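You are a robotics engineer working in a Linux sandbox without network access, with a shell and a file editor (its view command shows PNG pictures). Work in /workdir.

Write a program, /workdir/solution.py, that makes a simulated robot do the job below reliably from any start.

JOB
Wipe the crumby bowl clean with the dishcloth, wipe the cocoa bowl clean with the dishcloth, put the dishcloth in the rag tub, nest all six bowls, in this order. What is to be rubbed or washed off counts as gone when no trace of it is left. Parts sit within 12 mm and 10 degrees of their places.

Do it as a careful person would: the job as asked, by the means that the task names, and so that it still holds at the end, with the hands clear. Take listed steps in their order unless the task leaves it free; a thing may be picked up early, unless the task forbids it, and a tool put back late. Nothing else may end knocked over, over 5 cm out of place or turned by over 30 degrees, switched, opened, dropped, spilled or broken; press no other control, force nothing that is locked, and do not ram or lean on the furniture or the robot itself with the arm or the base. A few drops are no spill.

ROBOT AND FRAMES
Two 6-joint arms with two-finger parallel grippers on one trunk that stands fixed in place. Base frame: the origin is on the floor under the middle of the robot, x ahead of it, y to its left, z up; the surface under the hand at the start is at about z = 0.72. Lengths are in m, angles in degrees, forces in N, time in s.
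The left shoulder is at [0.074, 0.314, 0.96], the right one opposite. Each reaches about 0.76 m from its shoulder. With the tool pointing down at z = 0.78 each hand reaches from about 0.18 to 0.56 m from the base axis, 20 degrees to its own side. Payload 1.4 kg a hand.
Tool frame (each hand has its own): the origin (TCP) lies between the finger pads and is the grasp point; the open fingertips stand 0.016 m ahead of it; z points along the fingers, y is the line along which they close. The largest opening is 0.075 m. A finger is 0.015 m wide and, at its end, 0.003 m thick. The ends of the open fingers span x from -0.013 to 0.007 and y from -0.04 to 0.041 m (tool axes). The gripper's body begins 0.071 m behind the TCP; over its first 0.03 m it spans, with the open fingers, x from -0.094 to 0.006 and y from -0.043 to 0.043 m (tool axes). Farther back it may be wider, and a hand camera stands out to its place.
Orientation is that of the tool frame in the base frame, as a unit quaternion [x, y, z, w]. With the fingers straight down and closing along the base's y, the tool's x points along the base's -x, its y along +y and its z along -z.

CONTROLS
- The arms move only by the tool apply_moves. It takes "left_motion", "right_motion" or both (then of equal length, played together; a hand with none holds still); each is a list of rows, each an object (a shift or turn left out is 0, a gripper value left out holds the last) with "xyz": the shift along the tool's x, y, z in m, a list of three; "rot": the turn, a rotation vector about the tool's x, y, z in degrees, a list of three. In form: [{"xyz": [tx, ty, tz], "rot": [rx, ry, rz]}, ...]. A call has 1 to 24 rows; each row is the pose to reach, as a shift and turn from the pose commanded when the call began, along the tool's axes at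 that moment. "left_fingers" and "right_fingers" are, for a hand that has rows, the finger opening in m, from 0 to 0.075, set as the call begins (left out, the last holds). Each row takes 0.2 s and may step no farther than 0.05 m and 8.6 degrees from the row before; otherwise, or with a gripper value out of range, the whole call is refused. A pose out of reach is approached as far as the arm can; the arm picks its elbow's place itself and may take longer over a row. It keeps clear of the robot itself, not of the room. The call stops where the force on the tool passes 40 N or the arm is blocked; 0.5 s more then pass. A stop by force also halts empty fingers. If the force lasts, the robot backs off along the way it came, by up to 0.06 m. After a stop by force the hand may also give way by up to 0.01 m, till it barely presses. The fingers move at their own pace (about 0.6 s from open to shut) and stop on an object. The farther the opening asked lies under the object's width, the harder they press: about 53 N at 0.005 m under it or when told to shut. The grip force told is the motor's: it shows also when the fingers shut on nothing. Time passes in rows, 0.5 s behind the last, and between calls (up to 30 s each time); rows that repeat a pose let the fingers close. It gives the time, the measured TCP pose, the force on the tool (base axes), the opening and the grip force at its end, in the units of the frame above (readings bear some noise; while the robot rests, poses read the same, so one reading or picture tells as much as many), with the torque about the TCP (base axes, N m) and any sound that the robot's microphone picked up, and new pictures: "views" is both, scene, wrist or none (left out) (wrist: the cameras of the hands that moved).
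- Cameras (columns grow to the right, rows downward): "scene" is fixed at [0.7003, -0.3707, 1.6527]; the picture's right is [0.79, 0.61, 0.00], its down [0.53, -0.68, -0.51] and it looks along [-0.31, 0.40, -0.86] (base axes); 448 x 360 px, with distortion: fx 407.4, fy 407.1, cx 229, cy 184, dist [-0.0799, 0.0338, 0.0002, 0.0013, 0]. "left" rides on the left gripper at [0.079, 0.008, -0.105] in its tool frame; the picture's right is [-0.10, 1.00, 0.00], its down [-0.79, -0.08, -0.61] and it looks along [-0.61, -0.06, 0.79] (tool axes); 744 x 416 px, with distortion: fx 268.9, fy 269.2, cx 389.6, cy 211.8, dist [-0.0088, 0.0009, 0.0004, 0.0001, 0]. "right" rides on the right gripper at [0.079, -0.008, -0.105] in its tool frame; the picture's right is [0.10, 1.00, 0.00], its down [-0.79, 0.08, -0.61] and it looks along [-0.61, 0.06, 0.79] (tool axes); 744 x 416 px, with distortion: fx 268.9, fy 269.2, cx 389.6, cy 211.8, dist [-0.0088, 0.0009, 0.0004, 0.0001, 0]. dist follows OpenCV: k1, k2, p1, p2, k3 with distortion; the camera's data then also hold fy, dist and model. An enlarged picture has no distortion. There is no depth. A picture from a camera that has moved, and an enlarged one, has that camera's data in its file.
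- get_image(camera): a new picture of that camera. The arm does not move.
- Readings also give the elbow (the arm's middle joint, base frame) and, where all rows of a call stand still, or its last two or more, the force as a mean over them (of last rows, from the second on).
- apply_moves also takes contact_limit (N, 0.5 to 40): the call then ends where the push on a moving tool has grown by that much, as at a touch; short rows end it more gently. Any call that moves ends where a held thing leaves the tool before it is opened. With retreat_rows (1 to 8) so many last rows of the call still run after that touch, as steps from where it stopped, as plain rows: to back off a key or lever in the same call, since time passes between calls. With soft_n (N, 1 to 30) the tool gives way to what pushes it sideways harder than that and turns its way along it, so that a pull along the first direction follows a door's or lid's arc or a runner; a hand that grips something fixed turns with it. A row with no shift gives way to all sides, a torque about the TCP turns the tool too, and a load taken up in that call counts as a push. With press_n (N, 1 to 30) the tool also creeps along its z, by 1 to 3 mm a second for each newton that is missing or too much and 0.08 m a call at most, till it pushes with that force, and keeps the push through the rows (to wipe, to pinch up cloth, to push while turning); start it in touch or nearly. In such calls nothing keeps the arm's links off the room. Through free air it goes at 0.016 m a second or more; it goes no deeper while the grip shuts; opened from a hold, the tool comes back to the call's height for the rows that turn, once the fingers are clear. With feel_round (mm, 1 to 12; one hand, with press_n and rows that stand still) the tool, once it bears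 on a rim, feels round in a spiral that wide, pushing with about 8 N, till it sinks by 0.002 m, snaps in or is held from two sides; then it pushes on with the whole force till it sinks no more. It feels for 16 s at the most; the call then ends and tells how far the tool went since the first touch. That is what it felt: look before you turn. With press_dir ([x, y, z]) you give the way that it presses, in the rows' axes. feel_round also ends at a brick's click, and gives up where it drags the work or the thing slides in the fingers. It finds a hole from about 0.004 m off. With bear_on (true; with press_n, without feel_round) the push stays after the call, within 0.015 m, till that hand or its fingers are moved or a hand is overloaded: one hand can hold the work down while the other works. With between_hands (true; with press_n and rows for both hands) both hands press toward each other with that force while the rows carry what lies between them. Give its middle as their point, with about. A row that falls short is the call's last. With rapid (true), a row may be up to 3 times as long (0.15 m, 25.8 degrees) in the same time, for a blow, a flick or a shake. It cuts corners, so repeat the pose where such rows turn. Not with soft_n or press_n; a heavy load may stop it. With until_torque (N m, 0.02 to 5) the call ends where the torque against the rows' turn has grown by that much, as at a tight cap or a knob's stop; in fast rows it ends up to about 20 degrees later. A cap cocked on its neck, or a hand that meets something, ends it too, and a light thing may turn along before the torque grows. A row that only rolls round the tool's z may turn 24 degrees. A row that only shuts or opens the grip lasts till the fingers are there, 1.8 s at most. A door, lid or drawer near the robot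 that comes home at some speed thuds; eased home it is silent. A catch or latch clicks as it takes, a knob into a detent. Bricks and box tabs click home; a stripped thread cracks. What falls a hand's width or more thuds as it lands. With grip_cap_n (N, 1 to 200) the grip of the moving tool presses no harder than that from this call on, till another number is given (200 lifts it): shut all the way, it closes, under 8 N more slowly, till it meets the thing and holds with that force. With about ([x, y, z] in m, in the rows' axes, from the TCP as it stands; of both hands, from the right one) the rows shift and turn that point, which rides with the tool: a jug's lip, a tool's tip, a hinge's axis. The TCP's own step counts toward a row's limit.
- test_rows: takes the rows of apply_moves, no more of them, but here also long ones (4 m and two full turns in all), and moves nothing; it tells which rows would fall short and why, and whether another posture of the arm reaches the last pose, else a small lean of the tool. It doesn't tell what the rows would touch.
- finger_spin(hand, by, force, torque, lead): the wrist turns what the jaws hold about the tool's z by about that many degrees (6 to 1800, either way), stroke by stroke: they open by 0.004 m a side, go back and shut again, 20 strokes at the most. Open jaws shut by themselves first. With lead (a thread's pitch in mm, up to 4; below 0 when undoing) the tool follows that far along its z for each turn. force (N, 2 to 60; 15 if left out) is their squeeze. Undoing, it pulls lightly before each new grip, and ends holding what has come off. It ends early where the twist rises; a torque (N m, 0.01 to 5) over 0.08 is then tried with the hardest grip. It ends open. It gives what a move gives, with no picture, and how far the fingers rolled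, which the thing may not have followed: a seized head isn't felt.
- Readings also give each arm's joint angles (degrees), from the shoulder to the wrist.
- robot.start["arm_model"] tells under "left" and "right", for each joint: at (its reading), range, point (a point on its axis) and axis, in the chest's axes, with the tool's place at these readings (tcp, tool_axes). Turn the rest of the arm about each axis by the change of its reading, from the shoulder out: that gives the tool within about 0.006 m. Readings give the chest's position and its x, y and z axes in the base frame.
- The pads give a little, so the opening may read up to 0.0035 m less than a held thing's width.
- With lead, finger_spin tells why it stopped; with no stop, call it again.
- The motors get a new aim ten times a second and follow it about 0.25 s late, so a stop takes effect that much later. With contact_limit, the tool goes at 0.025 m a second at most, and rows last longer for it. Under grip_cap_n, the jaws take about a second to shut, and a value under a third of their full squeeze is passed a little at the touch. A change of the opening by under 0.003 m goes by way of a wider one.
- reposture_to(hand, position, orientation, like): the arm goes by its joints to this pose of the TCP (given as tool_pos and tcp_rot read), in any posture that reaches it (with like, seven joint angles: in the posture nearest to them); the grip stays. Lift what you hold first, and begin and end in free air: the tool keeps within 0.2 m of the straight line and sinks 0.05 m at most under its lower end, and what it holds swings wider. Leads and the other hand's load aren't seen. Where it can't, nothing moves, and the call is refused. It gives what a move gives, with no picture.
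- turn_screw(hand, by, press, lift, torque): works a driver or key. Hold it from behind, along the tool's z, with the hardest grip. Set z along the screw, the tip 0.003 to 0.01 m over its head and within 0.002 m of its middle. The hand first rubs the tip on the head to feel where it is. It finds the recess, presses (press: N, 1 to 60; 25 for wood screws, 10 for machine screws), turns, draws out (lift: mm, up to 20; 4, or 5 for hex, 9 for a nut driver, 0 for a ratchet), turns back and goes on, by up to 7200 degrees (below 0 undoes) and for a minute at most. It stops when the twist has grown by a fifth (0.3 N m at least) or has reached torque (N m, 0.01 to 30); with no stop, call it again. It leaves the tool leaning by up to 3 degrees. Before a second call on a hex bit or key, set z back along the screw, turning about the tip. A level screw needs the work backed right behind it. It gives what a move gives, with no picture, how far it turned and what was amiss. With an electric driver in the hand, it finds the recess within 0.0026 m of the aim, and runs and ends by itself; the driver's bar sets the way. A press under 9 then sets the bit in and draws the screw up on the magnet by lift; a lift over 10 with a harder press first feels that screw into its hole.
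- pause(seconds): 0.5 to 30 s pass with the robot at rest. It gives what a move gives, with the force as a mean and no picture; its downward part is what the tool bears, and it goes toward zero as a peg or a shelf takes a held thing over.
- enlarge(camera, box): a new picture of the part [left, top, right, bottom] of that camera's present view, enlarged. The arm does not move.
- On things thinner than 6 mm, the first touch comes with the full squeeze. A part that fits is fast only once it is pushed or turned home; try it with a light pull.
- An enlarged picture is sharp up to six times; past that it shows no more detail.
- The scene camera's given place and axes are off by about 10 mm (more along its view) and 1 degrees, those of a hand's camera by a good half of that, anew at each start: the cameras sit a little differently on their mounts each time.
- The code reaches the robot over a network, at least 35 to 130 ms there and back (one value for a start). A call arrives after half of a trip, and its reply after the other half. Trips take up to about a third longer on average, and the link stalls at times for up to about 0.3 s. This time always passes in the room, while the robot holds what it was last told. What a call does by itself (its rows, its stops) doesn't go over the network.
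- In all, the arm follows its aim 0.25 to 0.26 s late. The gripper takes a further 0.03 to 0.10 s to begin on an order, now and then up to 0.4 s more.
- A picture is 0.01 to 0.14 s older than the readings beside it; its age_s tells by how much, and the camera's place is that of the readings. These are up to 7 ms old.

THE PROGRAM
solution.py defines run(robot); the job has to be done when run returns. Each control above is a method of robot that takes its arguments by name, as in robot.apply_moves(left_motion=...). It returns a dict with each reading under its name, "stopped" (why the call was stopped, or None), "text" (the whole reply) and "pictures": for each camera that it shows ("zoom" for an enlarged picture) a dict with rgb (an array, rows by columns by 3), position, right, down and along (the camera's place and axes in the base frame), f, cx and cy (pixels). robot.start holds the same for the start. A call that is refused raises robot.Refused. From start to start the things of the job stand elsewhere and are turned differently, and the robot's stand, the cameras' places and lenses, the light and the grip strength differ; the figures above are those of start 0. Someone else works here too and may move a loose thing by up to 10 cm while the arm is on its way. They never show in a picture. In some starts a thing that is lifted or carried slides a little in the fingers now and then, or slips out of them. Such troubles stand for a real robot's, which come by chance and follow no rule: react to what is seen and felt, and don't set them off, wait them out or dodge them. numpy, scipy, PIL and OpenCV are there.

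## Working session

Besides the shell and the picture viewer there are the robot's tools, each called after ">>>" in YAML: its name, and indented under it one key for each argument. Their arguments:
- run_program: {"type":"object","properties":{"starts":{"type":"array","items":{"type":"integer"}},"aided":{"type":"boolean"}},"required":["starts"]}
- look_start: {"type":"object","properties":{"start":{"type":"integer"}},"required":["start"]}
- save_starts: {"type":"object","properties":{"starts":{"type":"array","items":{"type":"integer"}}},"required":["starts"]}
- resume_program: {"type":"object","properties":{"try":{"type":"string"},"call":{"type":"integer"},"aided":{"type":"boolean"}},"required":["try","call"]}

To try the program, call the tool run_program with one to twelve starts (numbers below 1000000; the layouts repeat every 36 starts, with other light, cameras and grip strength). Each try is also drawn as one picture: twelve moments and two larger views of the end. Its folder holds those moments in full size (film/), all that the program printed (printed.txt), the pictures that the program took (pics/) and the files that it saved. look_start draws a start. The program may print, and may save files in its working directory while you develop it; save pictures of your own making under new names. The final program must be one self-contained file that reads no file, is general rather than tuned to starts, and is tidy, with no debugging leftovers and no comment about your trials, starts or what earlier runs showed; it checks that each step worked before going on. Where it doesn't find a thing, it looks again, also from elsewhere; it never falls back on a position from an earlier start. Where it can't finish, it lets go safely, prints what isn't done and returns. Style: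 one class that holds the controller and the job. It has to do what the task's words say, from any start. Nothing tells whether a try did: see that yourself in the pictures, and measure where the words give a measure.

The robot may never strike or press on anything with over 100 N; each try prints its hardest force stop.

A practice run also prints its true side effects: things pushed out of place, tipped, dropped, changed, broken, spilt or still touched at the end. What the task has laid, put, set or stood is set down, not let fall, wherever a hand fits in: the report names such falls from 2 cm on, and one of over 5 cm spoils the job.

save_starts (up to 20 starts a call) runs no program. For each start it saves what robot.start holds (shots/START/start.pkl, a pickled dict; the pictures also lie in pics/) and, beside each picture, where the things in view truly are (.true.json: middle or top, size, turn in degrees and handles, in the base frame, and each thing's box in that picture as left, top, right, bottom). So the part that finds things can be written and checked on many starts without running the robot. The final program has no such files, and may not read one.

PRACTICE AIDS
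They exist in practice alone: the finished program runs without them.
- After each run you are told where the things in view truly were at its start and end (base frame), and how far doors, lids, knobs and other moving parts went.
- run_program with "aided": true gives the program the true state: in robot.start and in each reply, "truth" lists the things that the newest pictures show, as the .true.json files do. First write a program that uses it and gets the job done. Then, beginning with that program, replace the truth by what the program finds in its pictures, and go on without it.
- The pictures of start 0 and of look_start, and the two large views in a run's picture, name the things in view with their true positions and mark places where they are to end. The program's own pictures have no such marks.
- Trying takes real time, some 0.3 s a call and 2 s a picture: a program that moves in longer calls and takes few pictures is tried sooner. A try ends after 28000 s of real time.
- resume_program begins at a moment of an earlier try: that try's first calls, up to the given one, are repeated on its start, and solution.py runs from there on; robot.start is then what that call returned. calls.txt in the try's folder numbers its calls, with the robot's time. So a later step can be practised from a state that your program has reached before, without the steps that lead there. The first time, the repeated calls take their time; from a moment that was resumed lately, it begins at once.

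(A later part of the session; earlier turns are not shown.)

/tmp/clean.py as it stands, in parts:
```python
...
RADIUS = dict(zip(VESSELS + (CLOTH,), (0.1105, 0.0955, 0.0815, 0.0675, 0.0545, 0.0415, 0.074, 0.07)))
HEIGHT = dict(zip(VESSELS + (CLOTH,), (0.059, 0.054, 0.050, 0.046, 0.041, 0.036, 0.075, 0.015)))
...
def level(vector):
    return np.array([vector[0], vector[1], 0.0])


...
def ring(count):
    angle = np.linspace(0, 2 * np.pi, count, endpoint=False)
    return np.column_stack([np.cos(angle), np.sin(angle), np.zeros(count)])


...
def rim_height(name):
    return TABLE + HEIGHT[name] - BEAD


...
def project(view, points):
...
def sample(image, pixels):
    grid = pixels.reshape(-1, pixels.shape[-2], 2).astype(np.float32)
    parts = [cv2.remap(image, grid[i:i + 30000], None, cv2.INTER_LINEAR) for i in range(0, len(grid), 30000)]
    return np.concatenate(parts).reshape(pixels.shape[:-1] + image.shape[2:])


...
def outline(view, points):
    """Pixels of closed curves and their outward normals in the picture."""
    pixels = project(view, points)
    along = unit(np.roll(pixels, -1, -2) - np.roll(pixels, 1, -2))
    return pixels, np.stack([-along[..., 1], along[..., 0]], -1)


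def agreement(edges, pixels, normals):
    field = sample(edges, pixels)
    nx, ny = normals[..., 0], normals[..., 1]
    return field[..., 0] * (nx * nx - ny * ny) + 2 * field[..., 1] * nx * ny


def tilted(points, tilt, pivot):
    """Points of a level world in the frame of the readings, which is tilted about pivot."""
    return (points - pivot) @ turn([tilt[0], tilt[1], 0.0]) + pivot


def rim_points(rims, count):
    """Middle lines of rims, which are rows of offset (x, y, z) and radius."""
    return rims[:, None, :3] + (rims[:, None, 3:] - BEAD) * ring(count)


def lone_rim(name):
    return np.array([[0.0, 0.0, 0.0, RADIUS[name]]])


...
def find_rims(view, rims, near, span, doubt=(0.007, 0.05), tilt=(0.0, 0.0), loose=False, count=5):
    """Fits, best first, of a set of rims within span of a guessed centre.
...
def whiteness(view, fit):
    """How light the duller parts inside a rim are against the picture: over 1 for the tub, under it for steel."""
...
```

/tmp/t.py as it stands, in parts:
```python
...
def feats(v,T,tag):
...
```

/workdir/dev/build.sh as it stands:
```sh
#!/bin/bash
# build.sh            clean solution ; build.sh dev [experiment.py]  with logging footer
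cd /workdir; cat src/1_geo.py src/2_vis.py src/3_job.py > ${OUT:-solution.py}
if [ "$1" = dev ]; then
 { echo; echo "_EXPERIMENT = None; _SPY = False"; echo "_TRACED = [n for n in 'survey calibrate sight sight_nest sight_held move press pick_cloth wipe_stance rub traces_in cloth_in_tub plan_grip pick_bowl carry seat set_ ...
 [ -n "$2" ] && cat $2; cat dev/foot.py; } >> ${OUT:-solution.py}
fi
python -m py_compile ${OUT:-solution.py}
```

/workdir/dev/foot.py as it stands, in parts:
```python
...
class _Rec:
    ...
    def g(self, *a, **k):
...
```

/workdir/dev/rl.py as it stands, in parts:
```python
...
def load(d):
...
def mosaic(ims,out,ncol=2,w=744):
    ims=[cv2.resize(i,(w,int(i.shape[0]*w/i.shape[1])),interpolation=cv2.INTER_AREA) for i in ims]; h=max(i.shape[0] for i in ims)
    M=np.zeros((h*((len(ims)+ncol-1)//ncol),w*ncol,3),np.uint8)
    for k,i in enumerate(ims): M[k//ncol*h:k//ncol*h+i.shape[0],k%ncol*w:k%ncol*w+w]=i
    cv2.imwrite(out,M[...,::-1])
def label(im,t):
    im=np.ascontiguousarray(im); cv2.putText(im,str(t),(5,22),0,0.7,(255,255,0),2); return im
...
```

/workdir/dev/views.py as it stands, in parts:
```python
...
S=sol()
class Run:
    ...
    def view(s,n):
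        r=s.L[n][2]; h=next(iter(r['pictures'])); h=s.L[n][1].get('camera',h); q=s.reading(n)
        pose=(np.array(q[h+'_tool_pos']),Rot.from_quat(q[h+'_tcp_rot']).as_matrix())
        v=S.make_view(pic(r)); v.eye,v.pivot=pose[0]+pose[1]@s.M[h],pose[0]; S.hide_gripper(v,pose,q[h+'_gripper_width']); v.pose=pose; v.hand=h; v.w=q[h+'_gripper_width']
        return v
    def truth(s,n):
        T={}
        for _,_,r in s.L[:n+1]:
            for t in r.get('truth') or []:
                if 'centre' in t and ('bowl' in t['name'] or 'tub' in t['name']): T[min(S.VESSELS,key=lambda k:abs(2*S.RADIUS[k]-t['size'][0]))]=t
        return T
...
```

View /workdir/dev/a.png

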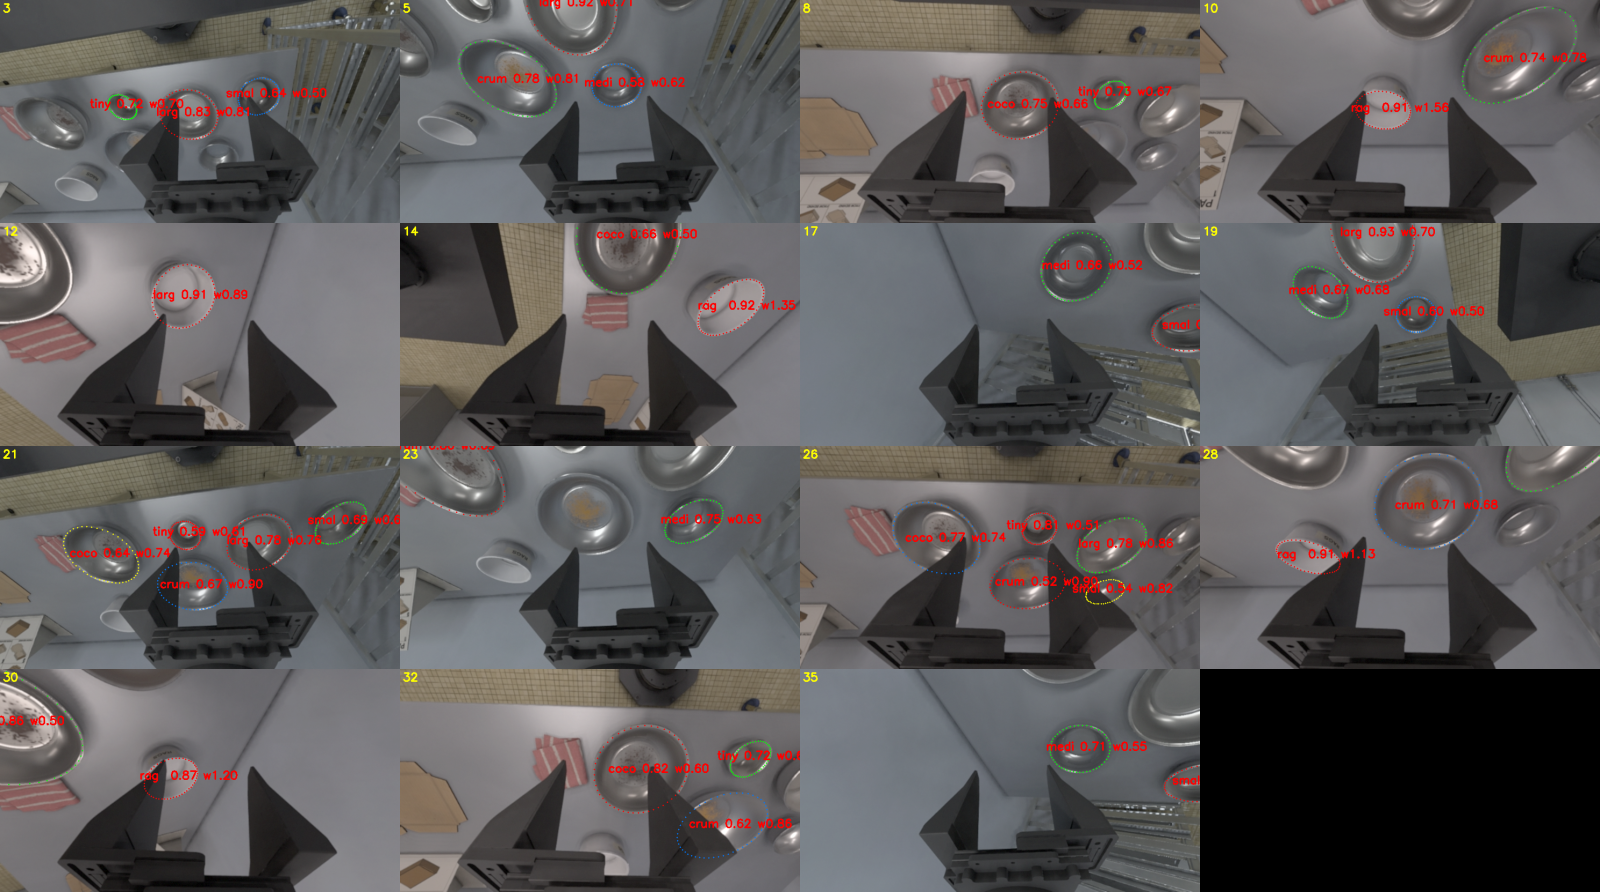

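```bash
cd /workdir; cat > dev/set1.py <<'E'
"""collect fits of true vessels in survey + approach pictures with features"""
import sys,time; sys.path.insert(0,'dev')
from views import *
import fake
out=[]
runs=[f'009_start{s}' for s in (0,2,5,10,17,23)]+[f'010_start{s}' for s in (1,3)]
for run in runs:
    R=Run(run); st=int(run.split('start')[1]); T=fake.truth(st)
    if st==23: T[S.TUB]=np.array([.522,-.224,0])
    last=int([l for l in R.dbg if ' survey ' in l][0].split()[0].split('-')[1])
    for n,(nm,k,r) in enumerate(R.L[:last+1]):
        if nm!='get_image': continue
        v=R.view(n)
        for name in S.VESSELS:
            c=T[name]+S.UP*S.rim_height(name); px=S.project(v,c)
            if not(0<px[0]<744 and 0<px[1]<416): continue
            f=S.find_rims(v,S.lone_rim(name),c,0.035)[0]
            if f.score>.5 and f.seen>.45: out.append((run,n,name,f.state,f.score,f.seen))
pickle.dump(out,open('/tmp/set1.pkl','wb')); print(len(out))
E
OMP_NUM_THREADS=1 python dev/set1.py
cat > /tmp/f.py <<'E'
import sys,time; sys.path.insert(0,'dev')
from views import *
D=pickle.load(open('/tmp/set1.pkl','rb')); Rs={}; feats={n:[] for n in S.VESSELS}; prof={n:[] for n in S.VESSELS}; key=None
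shares=np.arange(0.40,0.76,0.01)
for run,n,name,st,sc,seen in D:
    if run not in Rs: Rs[run]=Run(run)
    if key!=(run,n): v=Rs[run].view(n); key=(run,n)
    rim=S.tilted(st[:3]+S.rim_points(S.lone_rim(name),100)[0],st[3:],v.pivot); mid=rim.mean(0)
    grey=v.rgb.astype(np.float32).mean(2)
    px=np.array([S.project(v,mid+(rim-mid)*s) for s in np.arange(.1,.9,.1)]); ok=S.sample(v.clear,px)>0; g=np.log(S.sample(grey,px)[ok]+5)
    p=np.percentile(g,[3,20,50,97]); f=S.SimpleNamespace(rim=rim)
    feats[name].append((S.whiteness(v,f),p[3]-p[0],p[3]-p[1],g.std()))
    pts=S.tilted(st[:3]-S.UP*(S.HEIGHT[name]-S.BEAD-S.SHEET)+shares[:,None,None]*S.RADIUS[name]*S.ring(60),st[3:],v.pivot)
    t=(mid[2]-pts[...,2])/(v.eye[2]-pts[...,2]); cross=pts+(v.eye-pts)*t[...,None]; vis=np.linalg.norm((cross-mid)[...,:2],axis=-1)<S.RADIUS[name]-.008
    pix,nor=S.outline(v,pts); vis&=S.sample(v.clear,pix)>0
    if vis[12].mean()>.5: prof[name].append((S.agreement(v.edges,pix,nor)*vis).sum(1)/(vis.sum(1)+1))
np.set_printoptions(precision=2,suppress=True,linewidth=220)
print(shares)
for n in S.VESSELS:
    F=np.array(feats[n]); print(n,len(F),*[np.percentile(F[:,i],[0,10,50,90,100]) for i in range(4)]); print('   ',np.round(np.mean(prof[n],0)*100).astype(int),len(prof[n]))
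E
OMP_NUM_THREADS=1 python /tmp/f.py
```

```text
185
[0.4  0.41 0.42 0.43 0.44 0.45 0.46 0.47 0.48 0.49 0.5  0.51 0.52 0.53 0.54 0.55 0.56 0.57 0.58 0.59 0.6  0.61 0.62 0.63 0.64 0.65 0.66 0.67 0.68 0.69 0.7  0.71 0.72 0.73 0.74 0.75]
crumby bowl 32 [0.63 0.7  0.79 0.9  0.99] [0.62 1.   1.3  1.45 2.13] [0.29 0.6  1.1  1.3  1.35] [0.15 0.22 0.32 0.42 0.55]
    [ 7  6  4  4  6  7  8  8 11 13 18 22 24 28 39 42 38 35 35 40 46 41 30 24 22 21 19 17 16 15 14 15 14 13 12 12] 28
cocoa bowl 25 [0.49 0.52 0.65 0.78 0.93] [0.77 0.92 1.17 1.46 1.59] [0.51 0.67 0.87 1.21 1.38] [0.21 0.25 0.3  0.35 0.49]
    [ 3  2  3  5  7  9 10 12 14 17 18 20 28 38 39 35 34 37 40 42 44 40 32 26 22 21 20 20 19 18 17 16 16 15 13 11] 24
large prep bowl 22 [0.55 0.64 0.73 0.88 0.93] [0.85 0.87 1.02 1.38 1.51] [0.6  0.65 0.81 1.22 1.25] [0.25 0.28 0.31 0.4  0.43]
    [ 9 11 12 12 12 15 20 27 30 29 29 35 44 45 40 35 33 33 34 38 41 41 37 32 27 25 25 24 23 23 23 21 19 17 15 14] 21
medium prep bowl 24 [0.46 0.51 0.64 0.85 0.91] [0.82 0.91 1.24 1.43 2.05] [0.67 0.71 0.99 1.15 1.34] [0.25 0.26 0.29 0.35 0.51]
    [11 12 14 15 17 19 20 22 25 28 31 35 37 36 34 32 31 33 36 39 41 41 38 35 31 27 22 20 19 18 18 18 18 17 15 14] 21
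small prep bowl 20 [0.46 0.48 0.58 0.64 0.83] [0.66 0.73 0.97 1.23 1.36] [0.53 0.58 0.74 0.87 1.06] [0.22 0.25 0.28 0.36 0.38]
    [14 16 17 18 19 19 20 22 25 28 30 30 29 28 28 30 34 40 44 46 44 40 33 27 24 22 20 18 17 17 18 17 17 16 16 15] 15
tiny prep bowl 24 [0.34 0.44 0.59 0.68 0.7 ] [0.48 0.61 1.11 1.71 2.17] [0.34 0.43 0.83 1.56 1.9 ] [0.12 0.17 0.32 0.57 0.8 ]
    [24 26 29 31 31 31 31 32 34 36 38 40 41 41 43 45 46 48 48 45 41 37 33 32 32 33 34 35 34 33 32 30 28 25 23 21] 11
rag tub 38 [0.69 0.95 1.21 1.47 1.78] [0.27 0.35 0.46 0.61 1.63] [0.11 0.2  0.3  0.38 1.39] [0.08 0.1  0.14 0.18 0.61]
    [ 1  1  1  2  2  2  3  4  5  7  9 10 12 15 17 18 18 17 16 16 15 15 14 14 14 14 16 17 17 17 15 14 13 13 14 18] 11
```

```bash
cd /workdir; cat > /tmp/f.py <<'E'
import sys,time; sys.path.insert(0,'dev')
from views import *
ims=[]
for run,n,name in (('010_start10',86,S.MEDIUM),('010_start10',88,S.MEDIUM),('010_start3',85,S.MEDIUM),('009_start0',245,S.MEDIUM),('009_start0',41,S.LARGE),('009_start5',103,S.SMALL)):
    R=Run(run); v=R.view(n); T=R.truth(n); c=S.level(T[name]['centre'])+S.UP*S.rim_height(name)
    f=S.find_rims(v,S.lone_rim(name),c,0.03)[0]; px=S.project(v,f.rim); m=px.mean(0).astype(int); h=int(np.ptp(px,axis=0).max()/2+14)
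    im=cv2.copyMakeBorder(v.rgb,100,100,100,100,0)[m[1]-h+100:m[1]+h+100,m[0]-h+100:m[0]+h+100].astype(np.float32)
    md=np.median(im); im=np.clip(128+200*np.log((im+5)/(md+5)),0,255).astype(np.uint8); k=500/(2*h)
    im=cv2.resize(im,(500,500),interpolation=cv2.INTER_CUBIC)
    for p in px[::3]: cv2.circle(im,tuple(np.round((p-m+h+.5)*k-.5).astype(int).tolist()),1,(255,0,0),-1)
    ims.append(label(im,f'{name[:3]} {f.score:.2f} dz{(f.centre-c)[2]*1000:.0f}'))
mosaic(ims,'dev/a.png',3,500)
E
OMP_NUM_THREADS=1 python /tmp/f.py
```

```text
(no output)
```

View /workdir/dev/a.png

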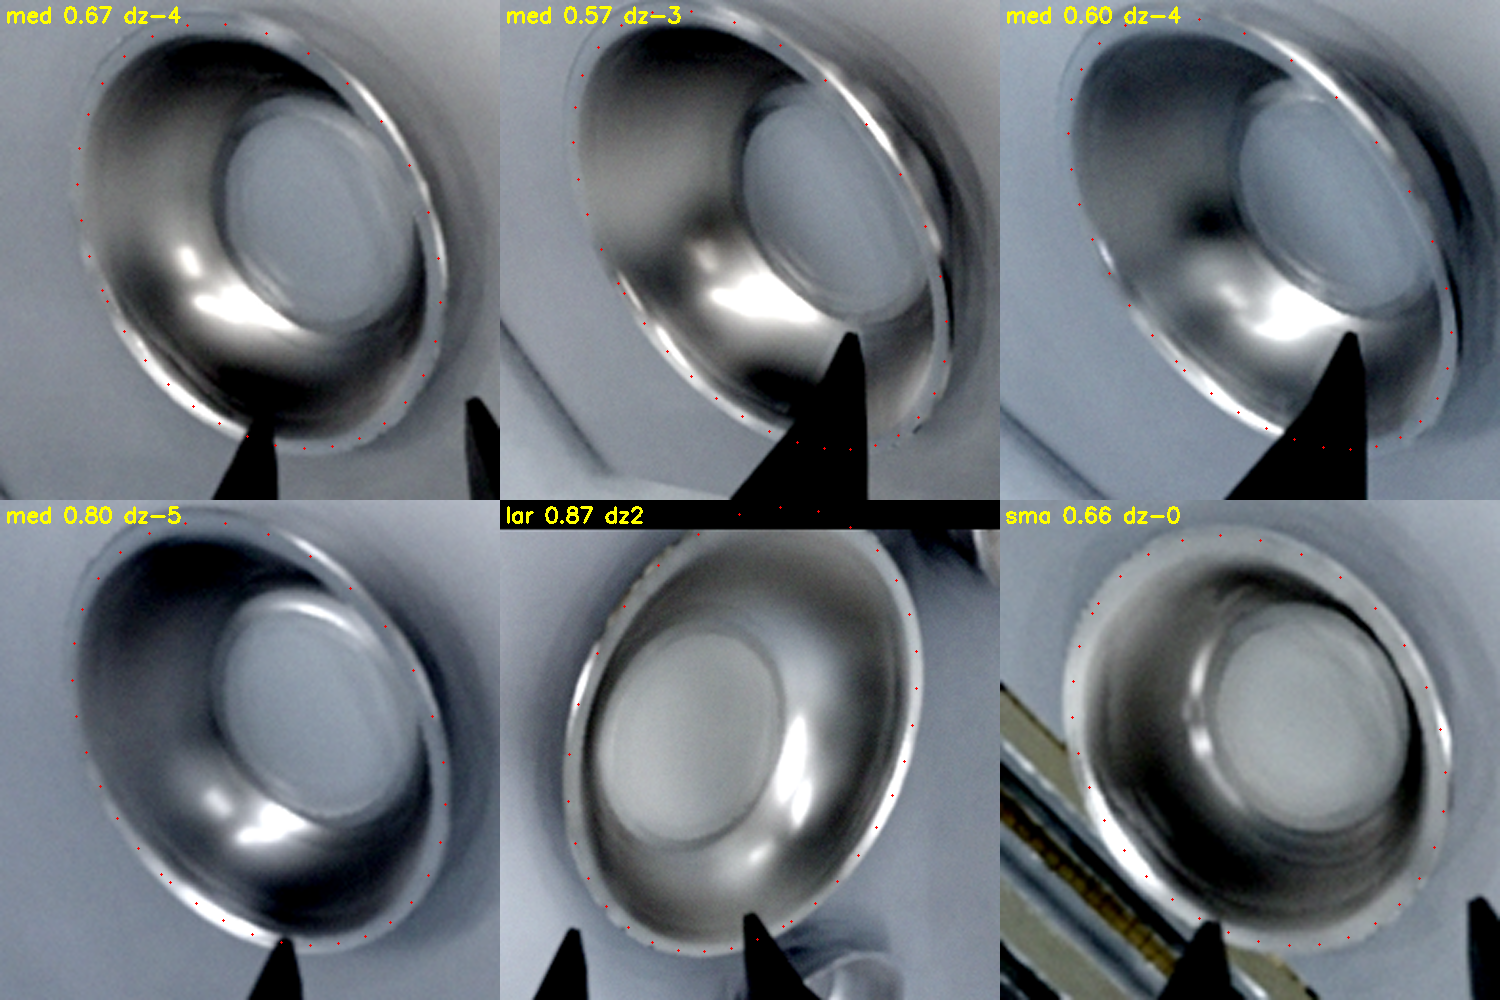

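```bash
cd /workdir && cat src/1_geo.py
```

```text
"""Wipes two soiled bowls with the dishcloth, puts the cloth in the rag tub and nests six bowls.

Things are found with the hand cameras: a vessel by its rolled rim, the cloth by its colour.
A pose is a pair (position, rotation matrix) in the base frame.
"""
from types import SimpleNamespace

import cv2
import numpy as np
from scipy.spatial import ConvexHull
from scipy.spatial.transform import Rotation

UP = np.array([0.0, 0.0, 1.0])
TABLE = 0.72

CRUMBY, COCOA, TUB, CLOTH = "crumby bowl", "cocoa bowl", "rag tub", "dishcloth"
LARGE, MEDIUM, SMALL, TINY = (f"{size} prep bowl" for size in ("large", "medium", "small", "tiny"))
BOWLS = (CRUMBY, COCOA, LARGE, MEDIUM, SMALL, TINY)
VESSELS = BOWLS + (TUB,)
RADIUS = dict(zip(VESSELS + (CLOTH,), (0.1105, 0.0955, 0.0815, 0.0675, 0.0545, 0.0415, 0.074, 0.07)))
HEIGHT = dict(zip(VESSELS + (CLOTH,), (0.059, 0.054, 0.050, 0.046, 0.041, 0.036, 0.075, 0.015)))
FLARE = dict(zip(BOWLS, np.radians((32, 30, 28, 25, 21, 17))))  # the wall's lean under the rim
BITE = dict(zip(BOWLS, (0.019, 0.018, 0.017, 0.016, 0.015, 0.015)))  # fingertips below the rim
FLOOR_SHARE = 0.52  # a bowl's flat floor against its rim
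SHEET = 0.002  # thickness of a bowl's floor
BEAD = 0.002  # radius of the roll at a rim

SHOULDER = {"left": np.array([0.06, 0.3, 0.96]), "right": np.array([0.06, -0.3, 0.96])}
OTHER = {"left": "right", "right": "left"}
SHOULDER_OFFSET, UPPER_ARM, FOREARM, ELBOW_BEND = 0.02, 0.264, 0.2522, 0.2405
WRIST_LINK, HAND_LENGTH, HAND_OFFSET, FINGERTIP = 0.074, 0.1663, 0.044, 0.016
JOINT_LOW = np.radians([-100, -70, 14, -88, -88, -118])
JOINT_HIGH = np.radians([100, 118, 165, 88, 88, 118])
JOINT_LAG = np.radians([0.2, 0.85, 0.55, 0.55, 0.6, 0.45])  # friction holds a joint this far back
PLATFORM_FRONT, PLATFORM_BOTTOM, PLATFORM_TOP = 0.17, 0.82, 0.895


# ---------------------------------------------------------------- geometry

def turn(vector):
    return cv2.Rodrigues(np.asarray(vector, float))[0]


def turn_vector(matrix):
    return Rotation.from_matrix(matrix).as_rotvec()


def unit(vector):
    return vector / (np.linalg.norm(vector, axis=-1, keepdims=True) + 1e-12)


def level(vector):
    return np.array([vector[0], vector[1], 0.0])


def apart(a, b):
    return float(np.hypot(a[0] - b[0], a[1] - b[1]))


def heading(angle):
    return np.array([np.cos(angle), np.sin(angle), 0.0])


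def ring(count):
    angle = np.linspace(0, 2 * np.pi, count, endpoint=False)
    return np.column_stack([np.cos(angle), np.sin(angle), np.zeros(count)])


def righting(normal):
    """The smallest turn that points this direction straight up, as a rotation vector."""
    return unit(np.cross(normal, UP)) * np.arccos(np.clip(normal[2], -1, 1))


def rim_height(name):
    return TABLE + HEIGHT[name] - BEAD


def pointing_down(yaw=0.0, lean=0.0, outward=(1.0, 0.0, 0.0)):
    """Fingers down, turned by yaw, then swung by lean so that they point more outward."""
    return turn(np.cross(outward, UP) * lean) @ turn(UP * yaw) @ np.diag([-1.0, 1.0, -1.0])


def rim_grip(name, centre, azimuth, side, lean):
    """Pose with one finger inside and one outside the wall of a level bowl with this rim centre."""
    out = heading(azimuth)
    along = -(np.cos(lean) * UP + np.sin(lean) * out)
    closing = side * (np.cos(lean) * out - np.sin(lean) * UP)
    top = centre + out * (RADIUS[name] - 1.5 * BEAD) + UP * BEAD
    return top + along * (BITE[name] - FINGERTIP), np.column_stack([np.cross(closing, along), closing, along])


def held_bowl(name, grasp):
    """Rim centre and axes of a held bowl in the tool frame.

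    The grasp is the rim's point between the fingers, the wall's flare (signed by its side) and the pitch.
    """
    axes = turn([0.0, grasp[4], 0.0]) @ turn([grasp[3], 0.0, 0.0]) @ np.diag([-1.0, 1.0, -1.0])
    return grasp[:3] + np.sign(grasp[3]) * (RADIUS[name] - BEAD) * axes[:, 1], axes


def shifted(pose, shift):
    return pose[0] + shift, pose[1]


def backed(pose, distance):
    return shifted(pose, -distance * pose[1][:, 2])


def line(start, end, step=0.04, turn_step=0.12):
    """Evenly spaced poses after start, up to end."""
    spin = turn_vector(start[1].T @ end[1])
    count = int(max(np.linalg.norm(end[0] - start[0]) / step, np.linalg.norm(spin) / turn_step)) + 1
    return [(start[0] + (end[0] - start[0]) * t, start[1] @ turn(spin * t)) for t in np.arange(1, count + 1) / count]


def posture(hand, pose):
    """Joint angles for a pose, the arm's length to spare, and the two wrist points."""
    position, rotation = pose
    along = rotation[:, 2]
    wrist = position - HAND_LENGTH * along - HAND_OFFSET * rotation[:, 0]
    reach = wrist - SHOULDER[hand]
    azimuth = np.arctan2(reach[1], reach[0])
    out, side = heading(azimuth), heading(azimuth + np.pi / 2)
    pitch = np.arctan2(-along[2], along @ out)
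    link = WRIST_LINK * (np.cos(pitch) * out - np.sin(pitch) * UP)
    ahead, above = (reach - link) @ out - SHOULDER_OFFSET, (reach - link)[2]
    spare = UPPER_ARM + FOREARM - np.hypot(ahead, above)
    span = UPPER_ARM + FOREARM - min(max(spare, 1e-6), 0.48)
    shoulder = (np.pi / 2 - np.arctan2(above, ahead)
                - np.arccos((UPPER_ARM ** 2 + span ** 2 - FOREARM ** 2) / (2 * UPPER_ARM * span)))
    elbow = ELBOW_BEND + np.arccos((span ** 2 - UPPER_ARM ** 2 - FOREARM ** 2) / (2 * UPPER_ARM * FOREARM))
    unrolled = -np.sin(pitch) * out - np.cos(pitch) * UP
    angles = np.array([azimuth, shoulder, elbow, pitch - shoulder - elbow + np.pi / 2,
                       np.arcsin(np.clip(along @ side, -1, 1)),
                       np.arctan2(-unrolled @ rotation[:, 1], unrolled @ rotation[:, 0])])
    return SimpleNamespace(angles=angles, spare=spare, wrist=wrist, knuckle=wrist - link,
                           motor=wrist - 0.05 * unrolled)


def pose_of(hand, angles):
    azimuth, shoulder, elbow, bend, swing, roll = angles
    out, side = heading(azimuth), heading(azimuth + np.pi / 2)
    forearm, pitch = shoulder + elbow - ELBOW_BEND, shoulder + elbow + bend - np.pi / 2
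    link = np.cos(pitch) * out - np.sin(pitch) * UP
    wrist = (SHOULDER[hand] + SHOULDER_OFFSET * out + WRIST_LINK * link
             + UPPER_ARM * (np.sin(shoulder) * out + np.cos(shoulder) * UP)
             + FOREARM * (np.sin(forearm) * out + np.cos(forearm) * UP))
    along = np.cos(swing) * link + np.sin(swing) * side
    across = turn(along * roll) @ (-np.sin(pitch) * out - np.cos(pitch) * UP)
    return (wrist + HAND_LENGTH * along + HAND_OFFSET * across,
            np.column_stack([across, np.cross(along, across), along]))


def freedom(hand, pose):
    """Degrees left to the nearest joint stop; the arm's full stretch counts 1 degree to 2 mm."""
    arm = posture(hand, pose)
    stops = np.minimum(arm.angles - JOINT_LOW, JOINT_HIGH - arm.angles)
    stops[2] = JOINT_HIGH[2] - arm.angles[2]
    return min(np.degrees(stops.min()), arm.spare * 500)


def sweep(hand, start, end):
    """Like line, but the hand turns the way its joints allow, and keeps within their reach."""
    first, last = posture(hand, start).angles, posture(hand, end).angles
    fine = [(start[0] + (end[0] - start[0]) * t, pose_of(hand, first + (last - first) * t)[1])
            for t in np.linspace(0, 1, 9)]
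    spin = sum(np.linalg.norm(turn_vector(a[1].T @ b[1])) for a, b in zip(fine, fine[1:]))
    count = int(max(np.linalg.norm(end[0] - start[0]) / 0.04, spin / 0.125)) + 1
    return [(start[0] + (end[0] - start[0]) * t, pose_of(hand, first + (last - first) * t)[1])
            for t in np.arange(1, count + 1) / count]


def hand_balls(hand, pose, opening):
    """Balls (centres and radii) that stand in for the fingers, the camera and the wrist."""
    local = [[x, side * (opening / 2 + 0.003 + 0.027 * share), FINGERTIP - 0.078 * share, 0.0]
             for share in (0.2, 0.4, 0.6, 0.8, 1.0) for side in (-1, 1)
             for x in (0.007 - 0.011 * share, -0.013 - 0.05 * share)]
    local += [[x, y, -0.072, 0.0] for x in (0.006, -0.044, -0.094) for y in (-0.045, 0.0, 0.045)]
    local = np.array(local + [[0.085, 0.0, -0.107, 0.018], [0.04, 0.0, -0.115, 0.012]])
    arm = posture(hand, pose)
    return (np.vstack([pose[0] + local[:, :3] @ pose[1].T, arm.wrist, arm.knuckle, arm.motor]),
            np.r_[local[:, 3], 0.05, 0.05, 0.04])
```

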